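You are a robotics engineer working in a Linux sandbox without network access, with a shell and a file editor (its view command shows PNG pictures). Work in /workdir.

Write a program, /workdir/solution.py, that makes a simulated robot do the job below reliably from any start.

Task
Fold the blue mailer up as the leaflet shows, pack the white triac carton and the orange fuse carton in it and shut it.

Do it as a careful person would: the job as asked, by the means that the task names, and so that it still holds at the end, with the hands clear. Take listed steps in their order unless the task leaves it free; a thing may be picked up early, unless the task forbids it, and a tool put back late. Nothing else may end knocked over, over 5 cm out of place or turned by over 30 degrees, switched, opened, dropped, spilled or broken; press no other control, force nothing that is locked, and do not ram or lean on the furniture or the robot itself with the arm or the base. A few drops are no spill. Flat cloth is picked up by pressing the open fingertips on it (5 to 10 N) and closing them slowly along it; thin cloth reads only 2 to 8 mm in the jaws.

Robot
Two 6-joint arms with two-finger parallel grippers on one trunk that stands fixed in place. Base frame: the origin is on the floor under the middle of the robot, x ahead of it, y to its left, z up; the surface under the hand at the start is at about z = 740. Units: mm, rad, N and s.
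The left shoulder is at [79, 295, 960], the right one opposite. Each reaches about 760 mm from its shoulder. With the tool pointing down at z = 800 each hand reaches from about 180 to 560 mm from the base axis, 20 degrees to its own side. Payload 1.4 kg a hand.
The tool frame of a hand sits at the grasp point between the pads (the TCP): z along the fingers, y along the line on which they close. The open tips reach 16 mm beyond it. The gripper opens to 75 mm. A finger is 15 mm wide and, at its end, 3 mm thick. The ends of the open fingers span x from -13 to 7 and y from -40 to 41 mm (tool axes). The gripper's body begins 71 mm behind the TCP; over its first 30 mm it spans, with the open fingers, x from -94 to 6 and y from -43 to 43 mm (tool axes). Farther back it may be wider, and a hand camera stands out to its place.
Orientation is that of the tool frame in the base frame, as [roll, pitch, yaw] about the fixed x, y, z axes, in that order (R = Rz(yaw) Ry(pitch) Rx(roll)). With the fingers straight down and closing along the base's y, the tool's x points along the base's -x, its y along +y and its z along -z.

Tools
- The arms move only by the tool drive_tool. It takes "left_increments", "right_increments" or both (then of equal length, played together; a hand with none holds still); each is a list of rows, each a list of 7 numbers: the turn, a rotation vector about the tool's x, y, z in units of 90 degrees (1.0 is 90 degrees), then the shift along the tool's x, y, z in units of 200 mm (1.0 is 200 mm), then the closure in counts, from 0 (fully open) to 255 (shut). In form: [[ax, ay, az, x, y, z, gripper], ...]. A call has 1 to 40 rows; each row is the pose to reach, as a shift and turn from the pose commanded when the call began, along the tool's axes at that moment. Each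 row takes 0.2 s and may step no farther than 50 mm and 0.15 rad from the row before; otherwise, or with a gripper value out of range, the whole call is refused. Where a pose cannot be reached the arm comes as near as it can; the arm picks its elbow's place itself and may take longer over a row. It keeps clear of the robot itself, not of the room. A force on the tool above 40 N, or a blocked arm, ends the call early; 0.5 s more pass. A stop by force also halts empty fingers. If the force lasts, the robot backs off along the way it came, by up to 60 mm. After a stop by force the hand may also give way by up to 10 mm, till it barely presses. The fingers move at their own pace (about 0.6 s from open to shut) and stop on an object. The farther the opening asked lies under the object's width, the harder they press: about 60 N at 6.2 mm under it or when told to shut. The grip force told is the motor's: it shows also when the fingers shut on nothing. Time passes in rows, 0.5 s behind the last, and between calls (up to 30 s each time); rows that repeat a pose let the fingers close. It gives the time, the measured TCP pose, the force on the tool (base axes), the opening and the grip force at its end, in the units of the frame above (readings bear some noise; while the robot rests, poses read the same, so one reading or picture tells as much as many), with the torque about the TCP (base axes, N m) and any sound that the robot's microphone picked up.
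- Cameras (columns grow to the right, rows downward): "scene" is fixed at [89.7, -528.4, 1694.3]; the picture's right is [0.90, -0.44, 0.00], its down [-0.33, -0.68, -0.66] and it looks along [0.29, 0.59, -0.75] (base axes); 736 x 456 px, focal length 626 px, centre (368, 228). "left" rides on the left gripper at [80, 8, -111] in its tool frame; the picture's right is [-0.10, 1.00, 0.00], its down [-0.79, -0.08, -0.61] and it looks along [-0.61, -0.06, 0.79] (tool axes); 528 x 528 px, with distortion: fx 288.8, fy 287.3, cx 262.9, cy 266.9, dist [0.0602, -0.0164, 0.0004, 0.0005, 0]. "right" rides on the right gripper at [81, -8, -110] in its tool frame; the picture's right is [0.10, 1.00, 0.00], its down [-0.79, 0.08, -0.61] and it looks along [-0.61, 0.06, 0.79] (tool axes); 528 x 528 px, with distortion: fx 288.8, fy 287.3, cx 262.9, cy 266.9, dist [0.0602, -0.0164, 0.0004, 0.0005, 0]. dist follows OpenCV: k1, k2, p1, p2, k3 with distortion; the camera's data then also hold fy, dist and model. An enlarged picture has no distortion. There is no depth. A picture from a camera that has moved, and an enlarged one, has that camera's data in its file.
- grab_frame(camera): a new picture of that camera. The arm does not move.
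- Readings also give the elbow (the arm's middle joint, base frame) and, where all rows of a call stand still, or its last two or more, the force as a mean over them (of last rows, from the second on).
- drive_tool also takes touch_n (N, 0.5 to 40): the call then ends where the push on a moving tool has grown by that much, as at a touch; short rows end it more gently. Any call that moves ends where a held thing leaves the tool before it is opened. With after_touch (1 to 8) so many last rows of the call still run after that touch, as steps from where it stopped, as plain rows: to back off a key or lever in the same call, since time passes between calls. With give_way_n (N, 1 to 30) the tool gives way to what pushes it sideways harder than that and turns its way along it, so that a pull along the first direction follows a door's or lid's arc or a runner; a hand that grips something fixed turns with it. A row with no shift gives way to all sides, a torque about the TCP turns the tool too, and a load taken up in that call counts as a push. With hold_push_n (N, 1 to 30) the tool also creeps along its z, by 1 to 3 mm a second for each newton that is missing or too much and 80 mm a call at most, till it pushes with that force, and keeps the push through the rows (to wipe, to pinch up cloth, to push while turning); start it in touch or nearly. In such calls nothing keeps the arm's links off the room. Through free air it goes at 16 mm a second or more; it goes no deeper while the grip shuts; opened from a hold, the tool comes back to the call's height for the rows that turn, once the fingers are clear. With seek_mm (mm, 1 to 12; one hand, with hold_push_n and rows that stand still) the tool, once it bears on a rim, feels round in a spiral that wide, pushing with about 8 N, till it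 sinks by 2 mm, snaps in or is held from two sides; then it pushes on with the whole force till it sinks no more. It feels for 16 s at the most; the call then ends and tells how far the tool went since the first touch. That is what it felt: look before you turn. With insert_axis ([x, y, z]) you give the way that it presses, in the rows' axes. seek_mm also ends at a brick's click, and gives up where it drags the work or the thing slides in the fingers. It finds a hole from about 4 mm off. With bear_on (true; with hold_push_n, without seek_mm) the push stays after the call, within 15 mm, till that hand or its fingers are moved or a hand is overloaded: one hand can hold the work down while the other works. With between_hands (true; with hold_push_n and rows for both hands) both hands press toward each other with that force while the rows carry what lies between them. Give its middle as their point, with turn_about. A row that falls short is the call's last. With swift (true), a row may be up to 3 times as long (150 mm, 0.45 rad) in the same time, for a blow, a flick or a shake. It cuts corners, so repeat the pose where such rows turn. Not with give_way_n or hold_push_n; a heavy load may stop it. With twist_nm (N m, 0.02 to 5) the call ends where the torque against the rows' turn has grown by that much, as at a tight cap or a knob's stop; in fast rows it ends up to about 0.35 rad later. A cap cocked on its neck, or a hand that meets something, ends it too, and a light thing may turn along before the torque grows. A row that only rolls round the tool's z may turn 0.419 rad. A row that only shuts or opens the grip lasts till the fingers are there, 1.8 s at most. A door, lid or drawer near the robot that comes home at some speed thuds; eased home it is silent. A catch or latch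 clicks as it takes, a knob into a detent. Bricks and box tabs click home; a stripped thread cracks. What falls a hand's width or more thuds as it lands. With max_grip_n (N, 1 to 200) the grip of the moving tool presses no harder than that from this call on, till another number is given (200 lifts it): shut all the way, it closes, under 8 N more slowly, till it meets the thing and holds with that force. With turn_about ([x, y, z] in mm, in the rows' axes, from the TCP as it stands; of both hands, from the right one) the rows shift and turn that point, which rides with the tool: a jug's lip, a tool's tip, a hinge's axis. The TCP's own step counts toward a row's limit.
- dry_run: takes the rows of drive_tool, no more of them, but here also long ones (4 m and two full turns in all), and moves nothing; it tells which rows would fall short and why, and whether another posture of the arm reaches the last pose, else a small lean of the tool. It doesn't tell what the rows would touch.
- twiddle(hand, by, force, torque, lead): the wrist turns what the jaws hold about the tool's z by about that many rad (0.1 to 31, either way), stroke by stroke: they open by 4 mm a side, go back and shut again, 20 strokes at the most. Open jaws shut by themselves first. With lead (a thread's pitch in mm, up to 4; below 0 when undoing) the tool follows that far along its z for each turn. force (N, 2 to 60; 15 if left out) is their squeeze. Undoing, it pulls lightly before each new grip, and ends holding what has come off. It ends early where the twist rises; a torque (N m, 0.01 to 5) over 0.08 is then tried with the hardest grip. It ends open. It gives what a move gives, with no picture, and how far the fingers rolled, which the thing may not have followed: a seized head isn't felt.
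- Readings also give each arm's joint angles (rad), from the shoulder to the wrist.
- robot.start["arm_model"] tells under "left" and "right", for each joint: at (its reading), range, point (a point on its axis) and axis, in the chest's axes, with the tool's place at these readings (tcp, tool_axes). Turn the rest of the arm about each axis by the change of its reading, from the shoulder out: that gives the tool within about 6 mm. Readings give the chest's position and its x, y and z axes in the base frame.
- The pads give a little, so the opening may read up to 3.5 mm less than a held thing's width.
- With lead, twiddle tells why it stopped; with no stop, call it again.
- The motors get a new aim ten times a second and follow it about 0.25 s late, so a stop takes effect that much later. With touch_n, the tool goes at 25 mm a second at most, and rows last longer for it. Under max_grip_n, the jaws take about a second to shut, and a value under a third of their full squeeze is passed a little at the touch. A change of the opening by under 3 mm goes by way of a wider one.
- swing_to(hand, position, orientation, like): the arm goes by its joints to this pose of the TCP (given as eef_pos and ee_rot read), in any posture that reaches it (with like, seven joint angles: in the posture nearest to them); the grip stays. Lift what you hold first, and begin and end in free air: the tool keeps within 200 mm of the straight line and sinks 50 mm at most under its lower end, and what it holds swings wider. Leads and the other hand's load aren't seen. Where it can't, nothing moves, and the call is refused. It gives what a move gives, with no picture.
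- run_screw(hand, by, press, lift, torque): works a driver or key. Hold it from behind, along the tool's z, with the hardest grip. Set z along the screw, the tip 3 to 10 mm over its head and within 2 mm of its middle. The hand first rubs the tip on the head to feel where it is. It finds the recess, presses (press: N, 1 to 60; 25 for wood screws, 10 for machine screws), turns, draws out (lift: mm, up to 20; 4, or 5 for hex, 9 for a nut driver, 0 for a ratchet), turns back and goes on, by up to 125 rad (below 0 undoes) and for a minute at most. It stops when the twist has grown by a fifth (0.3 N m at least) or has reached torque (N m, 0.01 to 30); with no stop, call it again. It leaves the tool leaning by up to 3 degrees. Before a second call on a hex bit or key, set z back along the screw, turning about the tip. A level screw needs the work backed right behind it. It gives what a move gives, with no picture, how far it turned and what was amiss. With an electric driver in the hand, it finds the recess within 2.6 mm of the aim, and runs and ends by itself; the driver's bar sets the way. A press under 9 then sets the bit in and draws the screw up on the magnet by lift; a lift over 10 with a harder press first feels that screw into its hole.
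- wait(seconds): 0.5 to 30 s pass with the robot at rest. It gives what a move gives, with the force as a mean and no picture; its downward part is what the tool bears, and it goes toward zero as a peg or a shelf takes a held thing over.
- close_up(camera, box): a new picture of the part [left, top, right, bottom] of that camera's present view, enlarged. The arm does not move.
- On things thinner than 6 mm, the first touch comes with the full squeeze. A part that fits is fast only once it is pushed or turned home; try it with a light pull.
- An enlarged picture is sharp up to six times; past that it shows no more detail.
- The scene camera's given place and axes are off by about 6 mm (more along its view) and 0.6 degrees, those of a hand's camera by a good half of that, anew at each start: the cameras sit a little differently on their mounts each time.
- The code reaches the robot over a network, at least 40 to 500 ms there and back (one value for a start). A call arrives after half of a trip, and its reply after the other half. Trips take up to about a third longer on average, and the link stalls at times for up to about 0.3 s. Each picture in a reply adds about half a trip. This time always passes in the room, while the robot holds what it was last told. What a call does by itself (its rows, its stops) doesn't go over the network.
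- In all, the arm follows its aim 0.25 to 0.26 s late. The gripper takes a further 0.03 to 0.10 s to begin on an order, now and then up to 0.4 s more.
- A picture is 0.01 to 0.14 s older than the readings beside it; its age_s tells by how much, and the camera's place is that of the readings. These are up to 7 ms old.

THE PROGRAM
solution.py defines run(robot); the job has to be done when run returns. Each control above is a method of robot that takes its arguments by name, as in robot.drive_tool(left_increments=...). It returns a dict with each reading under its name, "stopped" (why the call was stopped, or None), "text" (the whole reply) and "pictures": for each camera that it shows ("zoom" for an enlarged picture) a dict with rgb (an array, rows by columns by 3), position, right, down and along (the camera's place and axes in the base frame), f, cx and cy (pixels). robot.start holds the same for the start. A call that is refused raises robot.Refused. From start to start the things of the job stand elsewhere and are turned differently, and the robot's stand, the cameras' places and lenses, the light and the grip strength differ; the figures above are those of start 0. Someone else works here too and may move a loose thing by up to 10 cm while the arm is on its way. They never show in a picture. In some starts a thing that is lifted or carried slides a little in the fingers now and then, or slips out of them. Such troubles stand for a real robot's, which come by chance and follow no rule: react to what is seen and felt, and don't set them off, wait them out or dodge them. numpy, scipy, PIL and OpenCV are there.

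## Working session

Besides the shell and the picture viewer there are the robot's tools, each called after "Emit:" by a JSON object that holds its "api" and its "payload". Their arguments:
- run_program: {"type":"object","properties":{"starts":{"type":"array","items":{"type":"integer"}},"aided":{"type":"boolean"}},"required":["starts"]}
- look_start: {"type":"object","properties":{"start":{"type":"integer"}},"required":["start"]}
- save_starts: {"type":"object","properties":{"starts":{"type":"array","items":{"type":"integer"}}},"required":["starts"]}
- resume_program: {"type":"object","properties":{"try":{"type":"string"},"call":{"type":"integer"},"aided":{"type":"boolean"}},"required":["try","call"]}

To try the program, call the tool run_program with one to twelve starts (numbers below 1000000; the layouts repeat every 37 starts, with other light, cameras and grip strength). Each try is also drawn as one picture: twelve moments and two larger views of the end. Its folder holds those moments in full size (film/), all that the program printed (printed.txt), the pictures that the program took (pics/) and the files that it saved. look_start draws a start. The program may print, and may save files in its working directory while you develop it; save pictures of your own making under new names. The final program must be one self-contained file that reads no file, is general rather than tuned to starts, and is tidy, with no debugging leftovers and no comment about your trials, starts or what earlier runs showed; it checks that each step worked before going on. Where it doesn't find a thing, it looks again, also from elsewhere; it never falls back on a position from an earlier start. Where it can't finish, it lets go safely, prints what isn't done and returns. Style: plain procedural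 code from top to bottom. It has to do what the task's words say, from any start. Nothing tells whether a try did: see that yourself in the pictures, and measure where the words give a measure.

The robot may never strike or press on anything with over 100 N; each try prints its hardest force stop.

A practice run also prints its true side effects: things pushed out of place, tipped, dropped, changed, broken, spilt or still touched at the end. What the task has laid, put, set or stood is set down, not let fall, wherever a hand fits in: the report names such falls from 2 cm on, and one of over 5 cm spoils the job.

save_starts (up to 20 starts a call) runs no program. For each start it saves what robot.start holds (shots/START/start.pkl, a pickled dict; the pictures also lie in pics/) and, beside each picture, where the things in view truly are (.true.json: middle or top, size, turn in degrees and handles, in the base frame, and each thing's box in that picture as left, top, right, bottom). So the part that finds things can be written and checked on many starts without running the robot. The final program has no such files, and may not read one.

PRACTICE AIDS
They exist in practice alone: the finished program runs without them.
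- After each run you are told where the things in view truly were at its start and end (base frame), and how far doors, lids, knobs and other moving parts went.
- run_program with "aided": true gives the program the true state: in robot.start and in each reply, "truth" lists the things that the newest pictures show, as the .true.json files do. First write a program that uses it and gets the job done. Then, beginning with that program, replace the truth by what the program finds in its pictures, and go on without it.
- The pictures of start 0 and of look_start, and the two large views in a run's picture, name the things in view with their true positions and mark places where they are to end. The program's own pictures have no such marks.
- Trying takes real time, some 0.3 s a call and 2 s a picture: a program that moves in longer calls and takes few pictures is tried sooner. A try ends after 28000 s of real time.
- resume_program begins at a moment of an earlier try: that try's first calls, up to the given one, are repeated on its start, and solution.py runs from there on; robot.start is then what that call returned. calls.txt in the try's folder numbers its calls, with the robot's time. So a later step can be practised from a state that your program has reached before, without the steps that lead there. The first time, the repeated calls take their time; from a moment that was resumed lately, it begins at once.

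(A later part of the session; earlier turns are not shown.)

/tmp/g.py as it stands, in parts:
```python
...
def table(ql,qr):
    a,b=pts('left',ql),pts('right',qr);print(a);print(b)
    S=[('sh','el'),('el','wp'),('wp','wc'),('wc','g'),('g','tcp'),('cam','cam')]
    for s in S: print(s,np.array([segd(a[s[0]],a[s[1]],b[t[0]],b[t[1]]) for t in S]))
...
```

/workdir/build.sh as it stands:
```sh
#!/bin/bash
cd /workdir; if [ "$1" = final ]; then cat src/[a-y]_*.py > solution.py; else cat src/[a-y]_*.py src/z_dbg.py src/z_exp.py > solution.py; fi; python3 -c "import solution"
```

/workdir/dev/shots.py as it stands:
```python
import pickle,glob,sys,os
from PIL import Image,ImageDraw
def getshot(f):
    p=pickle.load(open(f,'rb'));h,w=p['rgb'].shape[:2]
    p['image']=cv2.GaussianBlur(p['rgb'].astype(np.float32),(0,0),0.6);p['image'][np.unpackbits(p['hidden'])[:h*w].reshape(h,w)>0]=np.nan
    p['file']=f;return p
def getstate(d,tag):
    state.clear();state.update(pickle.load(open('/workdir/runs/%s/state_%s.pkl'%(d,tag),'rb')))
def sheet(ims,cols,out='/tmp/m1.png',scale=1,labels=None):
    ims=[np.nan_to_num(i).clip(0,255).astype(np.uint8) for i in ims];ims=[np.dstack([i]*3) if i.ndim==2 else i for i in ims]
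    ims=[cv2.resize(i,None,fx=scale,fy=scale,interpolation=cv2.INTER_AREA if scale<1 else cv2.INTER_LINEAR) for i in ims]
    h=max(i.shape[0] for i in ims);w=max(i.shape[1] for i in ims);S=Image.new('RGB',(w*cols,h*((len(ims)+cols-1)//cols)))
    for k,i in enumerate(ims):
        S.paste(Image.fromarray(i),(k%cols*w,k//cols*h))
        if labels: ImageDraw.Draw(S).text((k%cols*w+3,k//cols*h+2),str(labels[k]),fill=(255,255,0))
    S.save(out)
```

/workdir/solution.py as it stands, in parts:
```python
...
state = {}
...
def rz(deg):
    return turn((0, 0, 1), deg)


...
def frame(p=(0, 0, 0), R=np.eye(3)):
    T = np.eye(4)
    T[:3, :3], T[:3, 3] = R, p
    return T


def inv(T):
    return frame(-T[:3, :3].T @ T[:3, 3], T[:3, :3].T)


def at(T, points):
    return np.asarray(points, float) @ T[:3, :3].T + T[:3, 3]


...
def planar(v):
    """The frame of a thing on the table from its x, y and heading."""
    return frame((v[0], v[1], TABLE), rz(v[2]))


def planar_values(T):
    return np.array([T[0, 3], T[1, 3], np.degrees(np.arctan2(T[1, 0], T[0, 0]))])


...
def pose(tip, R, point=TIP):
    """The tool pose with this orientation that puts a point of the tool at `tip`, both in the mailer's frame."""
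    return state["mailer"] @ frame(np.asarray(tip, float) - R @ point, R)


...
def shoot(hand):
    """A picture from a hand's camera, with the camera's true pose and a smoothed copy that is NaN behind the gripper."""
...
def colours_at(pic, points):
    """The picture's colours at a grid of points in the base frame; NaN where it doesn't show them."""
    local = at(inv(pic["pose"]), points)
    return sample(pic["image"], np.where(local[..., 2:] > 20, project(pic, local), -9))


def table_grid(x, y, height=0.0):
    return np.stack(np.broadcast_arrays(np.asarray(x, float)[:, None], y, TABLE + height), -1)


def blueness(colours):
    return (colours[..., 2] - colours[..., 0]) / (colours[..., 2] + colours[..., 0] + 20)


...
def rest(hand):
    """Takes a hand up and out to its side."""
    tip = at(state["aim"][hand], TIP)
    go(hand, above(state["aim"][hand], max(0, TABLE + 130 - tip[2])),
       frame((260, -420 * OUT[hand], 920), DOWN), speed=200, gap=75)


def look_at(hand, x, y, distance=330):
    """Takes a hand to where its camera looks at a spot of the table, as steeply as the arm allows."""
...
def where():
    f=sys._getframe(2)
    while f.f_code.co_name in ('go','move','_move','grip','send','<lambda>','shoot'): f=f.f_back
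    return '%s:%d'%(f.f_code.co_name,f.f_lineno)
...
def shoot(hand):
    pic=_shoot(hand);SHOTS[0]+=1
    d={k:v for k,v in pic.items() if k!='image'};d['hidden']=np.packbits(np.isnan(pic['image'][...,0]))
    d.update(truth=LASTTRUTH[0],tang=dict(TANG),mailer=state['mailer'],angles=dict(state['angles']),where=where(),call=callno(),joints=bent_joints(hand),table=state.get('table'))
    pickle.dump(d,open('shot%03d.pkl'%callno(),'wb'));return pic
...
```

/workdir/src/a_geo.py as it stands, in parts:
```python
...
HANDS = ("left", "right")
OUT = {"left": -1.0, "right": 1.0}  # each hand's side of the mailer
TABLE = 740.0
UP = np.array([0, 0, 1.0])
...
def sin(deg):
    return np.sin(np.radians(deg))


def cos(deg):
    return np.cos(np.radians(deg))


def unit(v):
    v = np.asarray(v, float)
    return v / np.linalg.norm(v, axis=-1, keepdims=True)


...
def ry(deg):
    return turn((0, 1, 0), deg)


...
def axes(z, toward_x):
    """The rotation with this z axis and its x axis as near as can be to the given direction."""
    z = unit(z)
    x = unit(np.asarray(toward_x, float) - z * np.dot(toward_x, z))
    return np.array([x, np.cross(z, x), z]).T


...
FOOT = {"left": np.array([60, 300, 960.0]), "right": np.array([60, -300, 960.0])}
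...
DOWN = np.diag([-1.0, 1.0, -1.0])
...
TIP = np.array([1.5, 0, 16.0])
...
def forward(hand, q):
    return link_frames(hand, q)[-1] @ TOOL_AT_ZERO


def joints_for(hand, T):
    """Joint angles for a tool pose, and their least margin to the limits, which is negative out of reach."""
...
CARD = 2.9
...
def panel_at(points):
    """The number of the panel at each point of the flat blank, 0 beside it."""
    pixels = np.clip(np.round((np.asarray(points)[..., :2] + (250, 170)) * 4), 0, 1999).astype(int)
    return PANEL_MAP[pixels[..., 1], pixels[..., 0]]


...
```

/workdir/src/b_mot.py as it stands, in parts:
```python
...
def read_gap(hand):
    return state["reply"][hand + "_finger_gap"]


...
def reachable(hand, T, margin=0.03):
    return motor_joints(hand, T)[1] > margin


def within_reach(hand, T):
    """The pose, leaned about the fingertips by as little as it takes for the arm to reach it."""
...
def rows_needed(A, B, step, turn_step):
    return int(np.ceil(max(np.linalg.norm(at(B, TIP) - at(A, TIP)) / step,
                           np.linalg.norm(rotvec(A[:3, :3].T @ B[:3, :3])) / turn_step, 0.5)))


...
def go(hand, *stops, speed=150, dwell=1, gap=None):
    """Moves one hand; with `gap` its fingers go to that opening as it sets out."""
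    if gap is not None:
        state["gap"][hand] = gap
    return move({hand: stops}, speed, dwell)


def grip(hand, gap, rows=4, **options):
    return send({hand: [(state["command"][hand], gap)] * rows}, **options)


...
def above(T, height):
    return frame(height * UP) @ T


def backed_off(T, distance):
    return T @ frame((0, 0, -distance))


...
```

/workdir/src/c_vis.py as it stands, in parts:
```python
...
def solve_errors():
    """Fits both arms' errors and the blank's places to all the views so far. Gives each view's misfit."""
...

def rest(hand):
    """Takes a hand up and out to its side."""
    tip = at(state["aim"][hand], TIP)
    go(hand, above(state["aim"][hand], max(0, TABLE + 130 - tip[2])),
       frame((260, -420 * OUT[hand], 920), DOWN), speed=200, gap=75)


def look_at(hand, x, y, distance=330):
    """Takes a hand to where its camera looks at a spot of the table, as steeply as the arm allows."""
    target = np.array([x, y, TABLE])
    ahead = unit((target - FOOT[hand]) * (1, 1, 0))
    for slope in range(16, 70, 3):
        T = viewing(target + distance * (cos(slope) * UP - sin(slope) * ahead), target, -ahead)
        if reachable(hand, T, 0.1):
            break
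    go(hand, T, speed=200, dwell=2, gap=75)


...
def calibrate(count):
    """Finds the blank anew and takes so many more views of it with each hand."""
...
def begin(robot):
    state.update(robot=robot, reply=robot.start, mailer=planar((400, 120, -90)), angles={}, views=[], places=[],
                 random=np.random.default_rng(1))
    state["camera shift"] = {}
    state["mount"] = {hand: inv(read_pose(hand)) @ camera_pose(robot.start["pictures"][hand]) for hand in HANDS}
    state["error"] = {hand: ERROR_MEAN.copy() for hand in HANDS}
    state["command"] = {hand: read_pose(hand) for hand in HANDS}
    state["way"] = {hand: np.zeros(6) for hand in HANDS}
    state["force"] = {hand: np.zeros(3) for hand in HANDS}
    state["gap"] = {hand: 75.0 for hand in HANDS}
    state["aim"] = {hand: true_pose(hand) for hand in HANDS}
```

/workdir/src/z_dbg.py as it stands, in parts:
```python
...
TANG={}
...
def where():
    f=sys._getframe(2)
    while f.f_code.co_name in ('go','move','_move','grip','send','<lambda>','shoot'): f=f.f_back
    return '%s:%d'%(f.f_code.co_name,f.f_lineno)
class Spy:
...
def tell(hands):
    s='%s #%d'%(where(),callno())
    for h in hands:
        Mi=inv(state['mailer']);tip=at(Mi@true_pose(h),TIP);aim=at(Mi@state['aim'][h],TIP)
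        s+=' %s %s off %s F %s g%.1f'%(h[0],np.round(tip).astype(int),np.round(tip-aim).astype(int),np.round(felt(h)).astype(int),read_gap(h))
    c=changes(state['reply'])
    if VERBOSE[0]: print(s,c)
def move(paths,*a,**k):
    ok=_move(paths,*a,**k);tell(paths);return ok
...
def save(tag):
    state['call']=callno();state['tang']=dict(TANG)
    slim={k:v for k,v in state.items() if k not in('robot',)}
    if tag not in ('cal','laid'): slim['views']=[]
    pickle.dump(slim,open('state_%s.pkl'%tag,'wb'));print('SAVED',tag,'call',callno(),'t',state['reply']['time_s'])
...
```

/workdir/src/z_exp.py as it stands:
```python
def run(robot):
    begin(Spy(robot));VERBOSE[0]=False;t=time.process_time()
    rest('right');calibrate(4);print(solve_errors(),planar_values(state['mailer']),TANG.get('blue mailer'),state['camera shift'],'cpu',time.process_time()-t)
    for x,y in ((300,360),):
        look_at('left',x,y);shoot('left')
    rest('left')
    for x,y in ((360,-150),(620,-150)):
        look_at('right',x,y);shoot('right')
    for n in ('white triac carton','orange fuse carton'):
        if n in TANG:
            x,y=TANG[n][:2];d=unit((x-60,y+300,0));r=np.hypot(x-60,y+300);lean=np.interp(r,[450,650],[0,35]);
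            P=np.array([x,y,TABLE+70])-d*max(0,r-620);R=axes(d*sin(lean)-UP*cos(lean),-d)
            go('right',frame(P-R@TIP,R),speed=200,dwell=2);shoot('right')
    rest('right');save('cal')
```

```bash
cd /workdir && cat > src/d_table.py <<'E'


# ------------------------------------------------------------------------------------------------ the table
def brightness_step(pic, along, across, axis):
    """The place along one axis of the base frame where the bright table top borders on the dark floor."""
    grid = table_grid(along, across) if axis == 0 else table_grid(across, along).swapaxes(0, 1)
    colours = colours_at(pic, grid)
    light = np.where(blueness(colours) < 0.1, np.log(colours[..., 0] + 10), np.nan)
    rise = np.nansum(np.clip(light[4:] - light[:-4], -0.3, 0.3), axis=1)
    return along[2 + int(np.median(np.flatnonzero(rise > 0.9 * rise.max())))]


def find_table():
    """Measures the table's front edge and left end."""
    look_at("left", 340, 330)
    pic = shoot("left")
    rest("left")
    look_at("right", 330, -170)
    front = brightness_step(shoot("right"), np.arange(150, 450, 2), np.arange(-350, 50, 4), 0)
    state["table"] = front, brightness_step(pic, np.arange(600, 200, -2), np.arange(front, front + 250, 4), 1)


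MAP_X, MAP_Y = np.arange(150, 800, 3), np.arange(-480, 200, 3)
MAP = table_grid(MAP_X, MAP_Y)


def bare_table(pics):
    """Which cells of the map one of the pictures shows as bare table."""
    top = (MAP[..., 0] > state["table"][0] + 5) & (MAP[..., 0] < state["table"][0] + 430)
    bare = np.zeros(top.shape, bool)
    for pic in pics:
        colours = colours_at(pic, MAP)
        logs = np.log(colours + 10)
        tint = logs - logs.mean(-1, keepdims=True)
        tint -= np.median(tint[top & (blueness(colours) < 0.1)], axis=0)
        bare |= (np.linalg.norm(tint, axis=-1) < 0.07) & (np.hypot(*np.gradient(logs[..., 1])) < 0.09)
    return top & (cv2.medianBlur(np.uint8(bare), 3) > 0)


# ------------------------------------------------------------------------------------------------ seeing the cartons
# name: half length and half width, brightness of the rim beside the label's, and the label's blocks of print
CARTONS = {
    "white": (37.5, 24, 1.1, [(-29.7, 4.2, 11.5, 16.2), (8, 28.5, 11.5, 16.2), (-29.7, -6.7, 4, 8.7),
                              (-23, 23.7, -13.7, -2.2), (-15, 15.5, -17.5, -14.7)]),
    "orange": (33, 22, 0.2, [(-26.5, 25, 11, 16.2), (-26.5, -15.5, 3, 8.2), (-9.2, 11.7, 3, 8.2),
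                             (-20.7, 20, -12.7, -2), (-14, 14.5, -16, -13.2)]),
}
CARTON_HEIGHT = 18.0


def on_carton(name, points, margin=0.0):
    """Which points, given in the carton's frame, lie within its outline."""
    return np.all(np.abs(points[..., :2]) < np.add(CARTONS[name][:2], margin), axis=-1)


def carton_face(name, points, blur):
    """How bright the carton's top is in blue light at points of its frame."""
    length, width, rim, blocks = CARTONS[name]

    def block(left, right, low, high):
        x, y = points[..., 0], points[..., 1]
        return np.prod([(1 + np.tanh(d / blur)) / 2 for d in (x - left, right - x, y - low, high - y)], axis=0)

    return rim + (1 - rim) * block(3.7 - length, length - 3.7, 3 - width, width - 3) - 0.4 * sum(block(*b) for b in blocks)


def likeness(image, pattern, mask):
    """The correlation of a pattern with each part of an image that has gaps; -1 where too little of it is seen."""
    seen, image = np.float64(~np.isnan(image)), np.nan_to_num(np.float64(image))
    count, a, aa, b, bb, ab = (cv2.filter2D(u, -1, v * mask, borderType=cv2.BORDER_CONSTANT) for u, v in (
        (seen, 1.0), (image, 1.0), (image ** 2, 1.0), (seen, pattern), (seen, pattern ** 2), (image, pattern)))
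    spread = np.abs((aa * count - a * a + 9 * count ** 2) * (bb * count - b * b))
    return np.where(count > 0.7 * mask.sum(), (ab * count - a * b) / np.sqrt(spread + 1e-6), -1)


def find_carton(pic, name, centre, reach, floor=0.0):
    """The pose of a carton that the picture shows within reach of a point, or None."""
    fine, near = np.arange(-reach - 45, reach + 45, 1.5), np.arange(-45, 46, 3)
    grid = table_grid(centre[0] + fine, centre[1] + fine, floor + CARTON_HEIGHT)
    colours = colours_at(pic, grid)
    coarse, cells = (cv2.resize(a, None, fx=0.5, fy=0.5, interpolation=cv2.INTER_AREA) for a in (colours[..., 2], grid))
    best = (-1, None)
    for heading in range(0, 360, 8):
        points = table_grid(near, near) @ rz(heading)
        score = likeness(coarse, carton_face(name, points, 2.0), on_carton(name, points, -1))
        i, j = np.unravel_index(score.argmax(), score.shape)
        best = max(best, (score[i, j], (*cells[i, j, :2], heading)), key=lambda found: found[0])
    if best[0] < 0.5:
        return None
    place = np.array(best[1])
    for _ in range(2):
        part = on_carton(name, at(inv(planar(place)), grid), -1) & ~np.isnan(colours[..., 2])
        blue = colours[part][:, 2]

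        def misses(v):
            terms = np.c_[carton_face(name, at(inv(planar(v)), grid[part]), 1.2), np.ones(len(blue))]
            return (terms @ np.linalg.lstsq(terms, blue, rcond=None)[0] - blue) / blue.std()

        fit = least_squares(misses, place)
        place = fit.x
    rim = colours[part & ~on_carton(name, at(inv(planar(place)), grid), -3)]
    orange = len(rim) > 0 and np.median(blueness(rim)) < -0.33
    state["score"] = best[0], np.mean(fit.fun ** 2), np.median(blueness(rim))
    return planar(place) if np.mean(fit.fun ** 2) < 0.62 and orange == (name == "orange") else None
E
./build.sh; cat > /tmp/t2.py <<'E'
exec(open('/workdir/solution.py').read());exec(open('/workdir/dev/shots.py').read())
ims=[]
for s in range(4):
    getstate('044_start%d'%s,'cal');fs=sorted(glob.glob('/workdir/runs/044_start%d/shot*.pkl'%s));P=[getshot(f) for f in fs[-5:]]
    front=brightness_step(P[1], np.arange(150, 450, 2), np.arange(-350, 50, 4), 0);state['table']=front,brightness_step(P[0], np.arange(600, 200, -2), np.arange(front, front + 250, 4), 1)
    print(s,state['table']);t=P[-1]['tang'];off=state['mailer']@inv(planar(t['blue mailer'][[0,1,3]]))
    for n,N in (('white','white triac carton'),('orange','orange fuse carton')):
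        C=off@planar(t[N][[0,1,3]]);out=[]
        for p in P[1:]:
            t0=time.time();state['score']=None;F=find_carton(p,n,(480,-150),300);out.append('%s %s'%(None if F is None else planar_values(inv(C)@F),state['score'] and np.round(np.array(state['score'])*100).astype(int)))
        print('  ',n,' | '.join(out),round(time.time()-t0,2))
    b=bare_table(P[1:3]);c=np.nan_to_num(np.where(np.isnan(colours_at(P[1],MAP)),colours_at(P[2],MAP),colours_at(P[1],MAP)))
    ims+=[c[::-1,::-1],b[::-1,::-1]*255.]
sheet(ims,4,scale=1.6)
E
python3 /tmp/t2.py
```

```text
0 (np.int64(246), np.int64(432))
   white [ 0.4 -1.3 -0.3] [71 36 -6] | [468.5 -47.9   9.2] [ 65  60 -10] | [ 90.4  -2.3 134.8] [ 73  49 -16] | None [60 62 -6] 1.35
   orange [ 1.2 -1.1  0.5] [ 88  18 -41] | None [ 54  83 -10] | [ 1.4 -0.   0.5] [ 83  24 -42] | [ 0.8 -1.   0.4] [ 87  26 -55] 1.26
1 (np.int64(250), np.int64(328))
   white [ 1.1 -0.3 -0.7] [83 27  0] | [-359.2  254.4  141.7] [68 54 -3] | [-119.6   77.8  -76.7] [72 53 -8] | None [60 73 -8] 1.46
   orange None [ 91  17 -27] | [ 0.1  0.2 -0.2] [ 79  14 -46] | None [ 73  47 -20] | [-0.5 -0.7 -0.2] [ 79  26 -48] 1.23
2 (np.int64(244), np.int64(330))
   white [  -0.7 -242.2  -77.3] [64 59 -6] | [ 3.3 -3.7  0.2] [74 32 -4] | [-111.5 -230.2  -13.4] [64 53 -5] | [ 2.1 -4.3 -0.1] [81 24 -3] 1.24
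   orange [ 2.  -2.2  0.3] [ 85  14 -40] | None [58 79 -7] | None [55 77 -3] | [ 2.9 -2.8  0.3] [ 78  22 -51] 1.2
3 (np.int64(238), np.int64(332))
   white [-0.5  2.2 -0.2] [75 39 -4] | None [64 62 -9] | [-427.4  323.7   27.3] [67 56 13] | None [60 68 -6] 1.44
   orange [ 0.4 -1.6  0.5] [ 88  17 -44] | None [59 82 -9] | [ 1.2 -1.3  0.4] [ 86  19 -46] | [-0.2 -0.7  0.6] [ 78  26 -53] 1.18
```

View /tmp/m1.png

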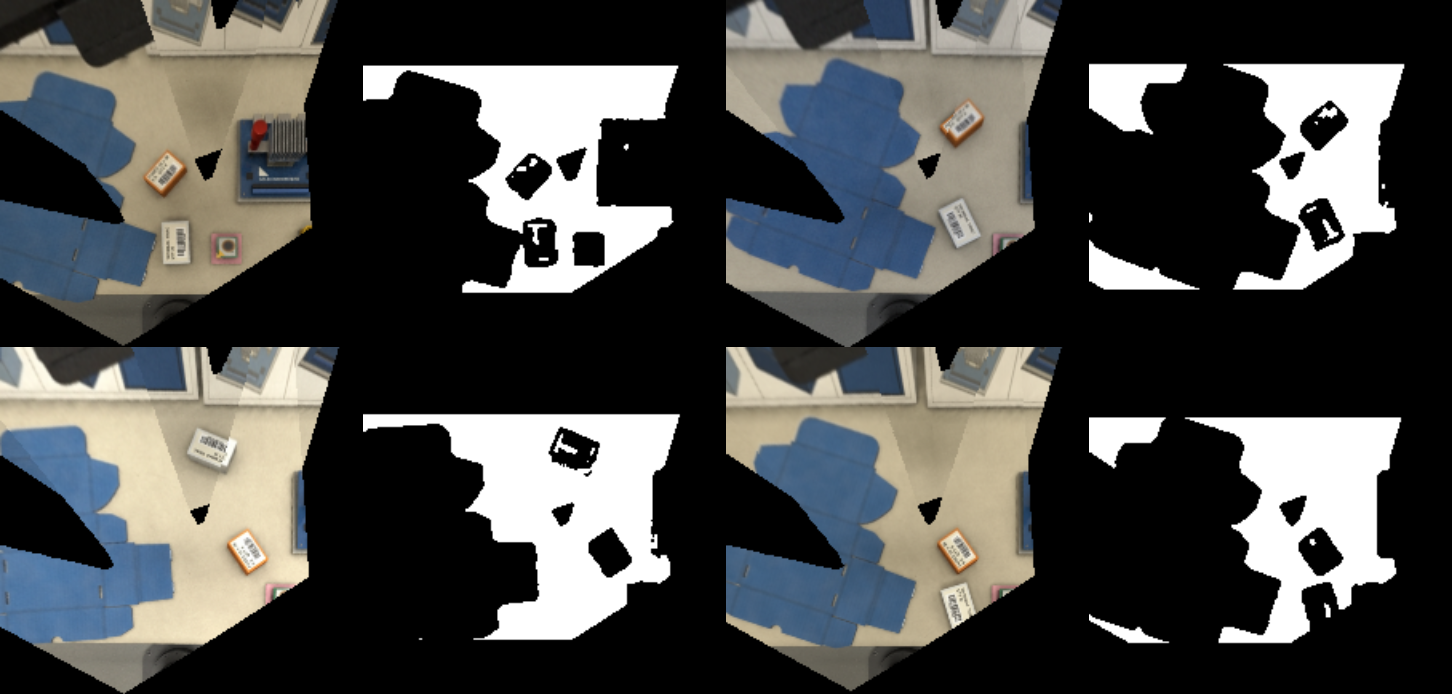

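```bash
cd /workdir && python3 - <<'E'
s=open('src/d_table.py').read()
s=s[:s.index('# ------------------------------------------------------------------------------------------------ seeing the cartons')]
s+='''# ------------------------------------------------------------------------------------------------ seeing the cartons
CARTONS = {"white": (37.5, 24.0), "orange": (33.0, 22.0)}  # half length and half width
CARTON_HEIGHT = 18.0
# A carton's top as blocks (left, right, low, high) with what each adds to the brightness in blue light:
# the rim, the label, the bar code's ground, its bars, its digits and two lines of print.
FACES = {
    "white": [(-37.5, 37.5, -24, 24, 0.45), (-33.3, 33.3, -20.7, 20.7, -0.1), (-27, 27.3, -18, -0.7, 0.15),
              (-23, 23.7, -13.7, -2.2, -0.55), (-15, 15.5, -17.5, -14.7, -0.4),
              (-29.7, 4.2, 11.5, 16.2, -0.38), (8, 28.5, 11.5, 16.2, -0.38), (-29.7, -6.7, 4, 8.7, -0.38)],
    "orange": [(-33, 33, -22, 22, -0.35), (-29.3, 29.3, -19, 19, 0.7), (-24.3, 24, -16.7, -0.7, 0.15),
               (-20.7, 20, -12.7, -2, -0.55), (-14, 14.5, -16, -13.2, -0.4),
               (-26.5, 25, 11, 16.2, -0.35), (-26.5, -15.5, 3, 8.2, -0.3), (-9.2, 11.7, 3, 8.2, -0.35)],
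}


def on_carton(name, points, margin=0.0):
    """Which points, given in the carton's frame, lie within its outline."""
    return np.all(np.abs(points[..., :2]) < np.add(CARTONS[name], margin), axis=-1)


def carton_face(name, points):
    x, y = points[..., 0], points[..., 1]
    return sum(light * np.prod([(1 + np.tanh(d / 1.9)) / 2 for d in (x - left, right - x, y - low, high - y)], axis=0)
               for left, right, low, high, light in FACES[name])


def likeness(image, pattern, mask):
    """The correlation of a pattern with each part of an image that has gaps; -1 where too little of it is seen."""
    seen, image = np.float64(~np.isnan(image)), np.nan_to_num(np.float64(image))
    count, a, aa, b, bb, ab = (cv2.filter2D(u, -1, v * mask, borderType=cv2.BORDER_CONSTANT) for u, v in (
        (seen, 1.0), (image, 1.0), (image ** 2, 1.0), (seen, pattern), (seen, pattern ** 2), (image, pattern)))
    spread = np.abs((aa * count - a * a + 9 * count ** 2) * (bb * count - b * b))
    return np.where(count > 0.8 * mask.sum(), (ab * count - a * b) / np.sqrt(spread + 1e-6), -1)


def fit_carton(name, place, grid, colours):
    """Refines a carton's place on a top view. Gives the share of the pattern that is left unexplained, and the pose."""
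    for _ in range(2):
        part = on_carton(name, at(inv(planar(place)), grid), 1.5) & ~np.isnan(colours[..., 2])
        blue, points = colours[part][:, 2], grid[part]
        if len(blue) < 500:
            return 1.0, None
        shading = np.c_[points[:, :2] - place[:2], np.ones(len(blue))]
        blue = blue - shading @ np.linalg.lstsq(shading, blue, rcond=None)[0]

        def misses(v):
            terms = np.c_[carton_face(name, at(inv(planar(v)), points)), shading]
            return (terms @ np.linalg.lstsq(terms, blue, rcond=None)[0] - blue) / (blue.std() + 1e-6)

        fit = least_squares(misses, place, max_nfev=15)
        place = fit.x
    rim = colours[part & ~on_carton(name, at(inv(planar(place)), grid), -2)]
    tint = np.median(blueness(rim)) if len(rim) else 0.0
    state["score"].append((np.mean(fit.fun ** 2), tint))
    return (np.mean(fit.fun ** 2) if (tint < -0.2) == (name == "orange") else 1.0), planar(place)


def find_carton(pic, name, centre, reach, floor=0.0):
    """The pose of a carton that the picture shows within reach of a point, or None."""
    state["score"] = []
    fine, near = np.arange(-reach - 45, reach + 45, 1.5), np.arange(-45, 46, 3)
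    grid = table_grid(centre[0] + fine, centre[1] + fine, floor + CARTON_HEIGHT)
    colours = cv2.GaussianBlur(colours_at(pic, grid), (5, 5), 0.9)
    headings = np.arange(0, 360, 8)
    scores = np.array([likeness(colours[::2, ::2, 2], carton_face(name, points), on_carton(name, points, 1.5))
                       for points in (table_grid(near, near) @ rz(heading) for heading in headings)])
    fits = [(1.0, None)]
    while len(fits) < 4 and scores.max() > 0.5:
        k, i, j = np.unravel_index(scores.argmax(), scores.shape)
        fits.append(fit_carton(name, np.array([*grid[2 * i, 2 * j, :2], headings[k]]), grid, colours))
        scores[:, max(i - 8, 0):i + 8, max(j - 8, 0):j + 8] = -1
    misfit, T = min(fits, key=lambda fit: fit[0])
    return T if misfit < 0.35 else None
'''
open('src/d_table.py','w').write(s)
E
./build.sh; cat > /tmp/t2.py <<'E'
exec(open('/workdir/solution.py').read());exec(open('/workdir/dev/shots.py').read())
for s in range(4):
    getstate('044_start%d'%s,'cal');fs=sorted(glob.glob('/workdir/runs/044_start%d/shot*.pkl'%s));P=[getshot(f) for f in fs[-5:]]
    t=P[-1]['tang'];off=state['mailer']@inv(planar(t['blue mailer'][[0,1,3]]))
    for n,N in (('white','white triac carton'),('orange','orange fuse carton')):
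        C=off@planar(t[N][[0,1,3]]);out=[]
        for p in P[1:]:
            t0=time.time();F=find_carton(p,n,(480,-150),300);out.append('%s %s'%(None if F is None else planar_values(inv(C)@F),np.round(np.array(sorted(state['score'])[:2])*100).astype(int).tolist()))
        print('  ',n,' | '.join(out),round(time.time()-t0,2))
E
python3 /tmp/t2.py
```

```text
   white [ 0.4 -1.3 -0.3] [[26, -8], [68, 12]] | None [] | [ 0.9 -0.6 -0.5] [[34, -8], [67, -16]] | None [] 1.11
   orange [ 0.9 -1.6  0.4] [[13, -37]] | None [[68, -10]] | None [[65, -7], [68, -8]] | [ 0.8 -1.1  0.4] [[15, -43], [65, -8]] 1.2
   white [ 1.6 -0.3 -0.3] [[22, -1], [73, -8]] | None [[78, -6]] | [ 0.4  0.2 -0.1] [[33, -2], [70, -8]] | None [] 1.15
   orange [-0.8 -2.3 -0.3] [[18, -36], [71, 0]] | [-0.3  0.  -0.2] [[12, -36], [64, -5]] | None [[38, -30], [67, 0]] | [-0.6 -0.9 -0.3] [[19, -36], [66, 1]] 1.39
   white None [] | [ 3.2 -3.5  0.3] [[14, -5], [68, -7]] | [ 3.9 -5.   0.2] [[22, -5]] | [ 3.1 -4.4  0.2] [[12, -4], [66, 12]] 1.27
   orange [ 1.7 -1.8  0.3] [[17, -33], [63, -5]] | None [[65, -8], [66, -5]] | None [[68, -5], [69, -7]] | [ 2.7 -2.8  0.1] [[15, -39], [67, -4]] 1.32
   white [0.4 2.3 0. ] [[25, -7]] | None [[66, -9]] | None [[39, -7], [65, -13]] | None [[73, -6]] 1.22
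   orange [ 0.  -1.2  0.5] [[14, -37], [62, -1]] | None [[63, -12], [68, -9]] | [ 0.6 -0.9  0.5] [[14, -38], [69, -6]] | [-0.4 -0.8  0.4] [[16, -40], [69, -6]] 1.26
```

```bash
cd /workdir && sed -i 's/return T if misfit < 0.35 else None/return T if misfit < 0.5 else None/; /state\["score"\]/d' src/d_table.py && python3 - <<'E'
s=open('src/b_mot.py').read()
s=s.replace('''def grip(hand, gap, rows=4''','''def travel(hand, T, speed=200, dwell=2, gap=None):
    """Takes the fingertips straight to a pose while the hand turns the way that its joints allow."""
    A = state["aim"][hand]
    first, last = joints_for(hand, A)[0], joints_for(hand, within_reach(hand, T))[0]
    n = rows_needed(A, T, 120, 0.5) + int(abs(last[5] - first[5]))
    stops = []
    for t in np.arange(1, n) / n:
        R = forward(hand, first + t * (last - first))[:3, :3]
        stops.append(frame((1 - t) * at(A, TIP) + t * at(T, TIP) - R @ TIP, R))
    return go(hand, *stops, T, speed=speed, dwell=dwell, gap=gap)


def grip(hand, gap, rows=4''')
open('src/b_mot.py','w').write(s)
s=open('src/c_vis.py').read()
s=s.replace('''    go(hand, T, speed=200, dwell=2, gap=75)
''','''    travel(hand, T, gap=75)
''').replace('''    tip = at(state["aim"][hand], TIP)
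    go(hand, above(state["aim"][hand], max(0, TABLE + 130 - tip[2])),
       frame((260, -420 * OUT[hand], 920), DOWN), speed=200, gap=75)
''','''    rise(hand)
    travel(hand, frame((260, -420 * OUT[hand], 920), DOWN), gap=75)
''').replace('''def rest(hand):''','''def rise(hand, height=110):
    lack = TABLE + height - at(state["aim"][hand], TIP)[2]
    if lack > 0:
        go(hand, above(state["aim"][hand], lack), speed=200, dwell=0)


def rest(hand):''').replace('''    target = np.array([x, y, TABLE])
    ahead''','''    rise(hand)
    target = np.array([x, y, TABLE])
    ahead''').replace("state.update(robot=robot, reply=robot.start, mailer=planar((400, 120, -90)), angles={}, views=[], places=[],\n                 random","state.update(robot=robot, reply=robot.start, mailer=planar((400, 120, -90)), angles={}, views=[], places=[],\n                 cartons={}, random")
open('src/c_vis.py','w').write(s)
E
cat > src/e_lay.py <<'E'


# ------------------------------------------------------------------------------------------------ handling the cartons
# The right hand does all of this. It grips a carton across its width, a little toward the camera's end.
HAND_CORNERS = np.array([(x, y, -63) for x in (-95, 7) for y in (-43, 43)] + [(110, 0, -120), (-44, 0, -200)])
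SURVEY_SPOTS = ((340, -170), (500, -130), (600, -230), (330, -320), (430, -60), (600, -80), (480, -330))
GRIP_OFFSET = 7.0


def survey(names):
    """Looks the table over till these cartons are found. Gives the pictures."""
    pics, missing = [], set(names)
    for k, (x, y) in enumerate(SURVEY_SPOTS * 2):
        if k > 3 and not missing:
            return pics
        if y > -100 and state["angles"]:
            continue
        look_at("right", x, y, 330 if k < len(SURVEY_SPOTS) else 280)
        pics.append(shoot("right"))
        for name in list(missing):
            T = find_carton(pics[-1], name, (x + 30, y), 250)
            if T is not None:
                state["cartons"][name] = T
                missing.remove(name)
    if missing:
        raise RuntimeError("the %s carton was not found" % missing.pop())
    return pics


def grasp_on(carton, leans, box=None):
    """The first pose with one of these leans that grips a carton lying there and keeps clear of the box, or None."""
    for lean in leans:
        options = [carton @ frame(R=rz(end)) @ frame((-GRIP_OFFSET, 0, 6), DOWN @ ry(-lean)) @ frame(-TIP)
                   for end in (0, 180)]
        for T in sorted(options, key=lambda T: abs(joints_for("right", T)[0][5])):
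            corners = at(T, HAND_CORNERS)
            if (all(reachable("right", U, 0.06) for U in (T, above(T, 45), backed_off(T, 60)))
                    and corners[:, 0].min() > 190 and (box is None or at(inv(box), corners)[:, 0].min() > 150)):
                return T
    return None


def any_grasp(carton):
    return grasp_on(carton, (15, 25, 5, -10, 35, -25))


def packing_grasp(carton, box):
    return grasp_on(carton, (24, 30, 18), box)


def pulling_pose(carton):
    """Shut fingertips on the near half of a carton's top, leaning back as far as the reach demands."""
    ahead = unit((carton[:3, 3] - FOOT["right"]) * (1, 1, 0))
    for lean in range(20, 58, 4):
        R = axes(sin(lean) * ahead - cos(lean) * UP, np.cross(ahead, UP))
        T = frame(at(carton, (0, 0, CARTON_HEIGHT + 1)) - 9 * ahead - R @ TIP, R)
        if reachable("right", above(T, 25), 0.06):
            break
    return T


def hover(name, choose):
    """Goes to just above a carton and looks again, till it lies where the hand expects it. Gives the pose that
    `choose` makes of its place, or None."""
    for _ in range(4):
        before = state["cartons"][name]
        T = choose(before)
        if T is None:
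            return None
        rise("right", 70)
        travel("right", above(backed_off(T, 55), 10), gap=75)
        seen = find_carton(shoot("right"), name, before[:2, 3], 120, before[2, 3] - TABLE)
        if seen is None:
            return None
        state["cartons"][name] = seen
        U = choose(seen)
        if U is not None and rows_needed(T, U, 15, 0.2) == 1:
            return U
    return None


def holds(name):
    return abs(read_gap("right") - 2 * CARTONS[name][1] + 1) < 5


def pick_up(name, choose):
    """Lifts a carton just clear of the things on the table. Gives the tool's pose in its frame, or None."""
    T = hover(name, choose)
    if T is None:
        return None
    go("right", above(T, 30), T, speed=90, dwell=2)
    grip("right", 0, 6, max_grip_n=25)
    if holds(name):
        go("right", above(T, 40), speed=90)
    if holds(name):
        return inv(state["cartons"][name]) @ T
    grip("right", 75, max_grip_n=200)
    return None


def set_down(name, T):
    """Lowers the held carton till it bears, with the tool near the pose T, and lets go."""
    go("right", above(T, 8), (T, (0, 0, -2.5)), speed=50, dwell=2)
    grip("right", 2 * CARTONS[name][1] + 9, 3, max_grip_n=200)
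    go("right", above(T, 4), above(T, 30), speed=70)


# ------------------------------------------------------------------------------------------------ laying out the work
def working_place():
    """Where both hands reach all of the mailer, and the fingers that lift its panels miss the table's edges."""
    front, left = state["table"]
    x = min((x for x in range(364, 420) if x - front > 143 or 57 < x - front < 100), default=412,
            key=lambda x: abs(x - 378))
    y = min((y for y in range(100, 150) if not 208 < left - y < 250), default=125, key=lambda y: abs(y - 125))
    return planar((x, y, -88))


def drag_path(goal, steps):
    start, way = planar_values(state["mailer"]), planar_values(goal) - planar_values(state["mailer"])
    way[2] = (way[2] + 180) % 360 - 180
    return [planar(start + t * way) for t in np.linspace(0, 1, steps + 1)]


def needed_for_folding(goal):
    """The cells of the map that the blank sweeps on its way, and those where a carton would hinder the hands."""
    swept = np.any([panel_at(at(inv(T), MAP)) > 0 for T in drag_path(goal, 12)[2:]], axis=0)
    x, y = np.moveaxis(at(inv(goal), MAP)[..., :2], -1, 0)
    return swept, (x < 215) | ((x < 320) & (np.abs(y) < 95))


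def room(blocked):
    """Each cell's distance from the nearest blocked one."""
    return 3 * cv2.distanceTransform(np.uint8(~blocked), cv2.DIST_L2, 5)


def cell_of(points):
    index = np.round((np.asarray(points)[..., :2] - MAP[0, 0, :2]) / 3).astype(int)
    return tuple(np.moveaxis(np.clip(index, 0, np.array(MAP.shape[:2]) - 1), -1, 0))


def nearest_spots(allowed, space, start):
    """Allowed cells, the near and roomy ones first."""
    spots = MAP[::3, ::3][allowed[::3, ::3]]
    cost = np.linalg.norm(spots - start, axis=1) - 6 * np.minimum(space[cell_of(spots)], 65)
    return spots[np.argsort(cost)]


def park(name, space, allowed, goal):
    """Carries a carton to a free spot from which it can be packed."""
    hold = pick_up(name, any_grasp)
    if hold is None:
        return
    start = state["cartons"][name]
    for spot in nearest_spots(allowed & (space > 46), space, start[:3, 3]):
        radial = np.degrees(np.arctan2(*(spot - FOOT["right"])[1::-1]))
        for heading in (radial, radial + 180):
            place = planar((*spot[:2], heading))
            if reachable("right", above(place @ hold, 40), 0.08) and packing_grasp(place, goal) is not None:
                travel("right", above(place @ hold, 40), speed=120, dwell=0)
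                return set_down(name, place @ hold)
    set_down(name, start @ hold)
    raise RuntimeError("there is no free spot for the %s carton" % name)


def pull_closer(name, space):
    """Slides a carton that is too far off to be gripped toward the arm, with the fingertips on its top."""
    T = hover(name, pulling_pose)
    if T is None:
        return
    start = state["cartons"][name][:3, 3]
    reach = min(np.linalg.norm((start - FOOT["right"])[:2]) - 50, 530)
    near = np.linalg.norm((MAP - FOOT["right"])[..., :2], axis=-1) < reach
    for spot in nearest_spots(near & (space > 40), space, start):
        if space[cell_of(np.linspace(start, spot, 20))].min() > min(32, space[cell_of(start)] - 3):
            way = state["mailer"][:3, :3].T @ unit(spot - start)
            U = frame(spot - start) @ T
            go("right", above(T, 12), gap=0, dwell=3)
            go("right", (T, (0, 0, -4)), (T, 1.2 * way - 4 * UP), (U, 1.2 * way - 4 * UP), (U, -4 * UP), speed=50)
            go("right", above(U, 30))
            return
    raise RuntimeError("the %s carton is out of reach" % name)


def clear_cartons(goal):
    """Sees to it that both cartons lie out of the way of the folding and where they can be gripped for packing."""
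    for _ in range(9):
        bare = bare_table(survey(CARTONS))
        swept, hindering = needed_for_folding(goal)
        covers = {name: on_carton(name, at(inv(T), MAP), 8) for name, T in state["cartons"].items()}
        amiss = [name for name, T in state["cartons"].items()
                 if (swept & covers[name]).any() or hindering[cell_of(T[:3, 3])] or packing_grasp(T, goal) is None]
        if not amiss:
            return
        name = min(amiss, key=lambda name: state["cartons"][name][0, 3])
        blocked = (~bare | np.any(list(covers.values()), axis=0)) & ~on_carton(name, at(inv(state["cartons"][name]), MAP), 16)
        if any_grasp(state["cartons"][name]) is None:
            pull_closer(name, room(blocked))
        else:
            park(name, room(blocked | swept), (room(hindering) > 12), goal)
    raise RuntimeError("the cartons could not be put out of the way")


def drag_blank(goal):
    """Slides the flat blank to its working place under the shut fingertips of both hands."""
    spots = {hand: (115 * OUT[hand], 10, CARD + 1) for hand in HANDS}
    distance = max(np.linalg.norm(at(goal, spot) - at(state["mailer"], spot)) for spot in spots.values())
    path, stops = drag_path(goal, int(distance / 9) + 1), {}
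    for hand, s in OUT.items():
        R = goal[:3, :3] @ axes((-0.5 * s, 0.35, -1), (s, -0.4, 0))
        stops[hand] = [frame(at(T, spots[hand]) - R @ TIP, R) for T in path]
        rise(hand)
        travel(hand, above(stops[hand][0], 50), gap=0, dwell=0)
    move({hand: [above(stops[hand][0], 10)] for hand in HANDS})
    press, forces = -5 * UP, {}
    for hand in HANDS:
        way = at(inv(state["mailer"]) @ goal, spots[hand]) - spots[hand]
        forces[hand] = press + 1.5 * way / max(np.linalg.norm(way), 10)
    move({hand: [(stops[hand][0], press)] for hand in HANDS}, speed=40)
    move({hand: [(T, forces[hand]) for T in stops[hand]] for hand in HANDS}, speed=60, dwell=2)
    move({hand: [(stops[hand][-1], press), above(stops[hand][-1], 40)] for hand in HANDS}, speed=80)
    state["mailer"] = goal
    rest("right")


def lay_out():
    """Calibrates the arms on the blank, makes room for it and brings it to its working place."""
    rest("right")
    calibrate(4)
    find_table()
    goal = working_place()
    for _ in range(5):
        clear_cartons(goal)
        rest("right")
        calibrate(0)
        if not lies_at(goal):
            drag_blank(goal)
            calibrate(0)
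        if lies_at(goal):
            calibrate(6)
        if lies_at(goal):
            return
    raise RuntimeError("the flat mailer could not be brought to its working place")


def lies_at(goal):
    return np.all(np.abs(planar_values(inv(goal) @ state["mailer"])) < (7, 5, 2.5))
E
cat > src/z_exp.py <<'E'
def run(robot):
    begin(Spy(robot));t=time.process_time();VERBOSE[0]=('park','pull_closer','pick_up','set_down','drag_blank')
    try: lay_out()
    finally: print(state.get('table'),planar_values(state['mailer']),TANG.get('blue mailer'),[planar_values(T) for T in state['places']],solve_errors().max(),'cpu',time.process_time()-t)
    save('laid')
E
python3 - <<'E'
s=open('/workdir/src/z_dbg.py').read()
s=s.replace("if VERBOSE[0]: print(s,c)","if VERBOSE[0] is True or (VERBOSE[0] and s.split(':')[0] in VERBOSE[0]): print(s,c)\n    elif c: print('      ',c)").replace("'<lambda>','shoot')","'<lambda>','shoot','travel','rise')")
open('/workdir/src/z_dbg.py','w').write(s)
E
./build.sh
```

```text
(no output)
```

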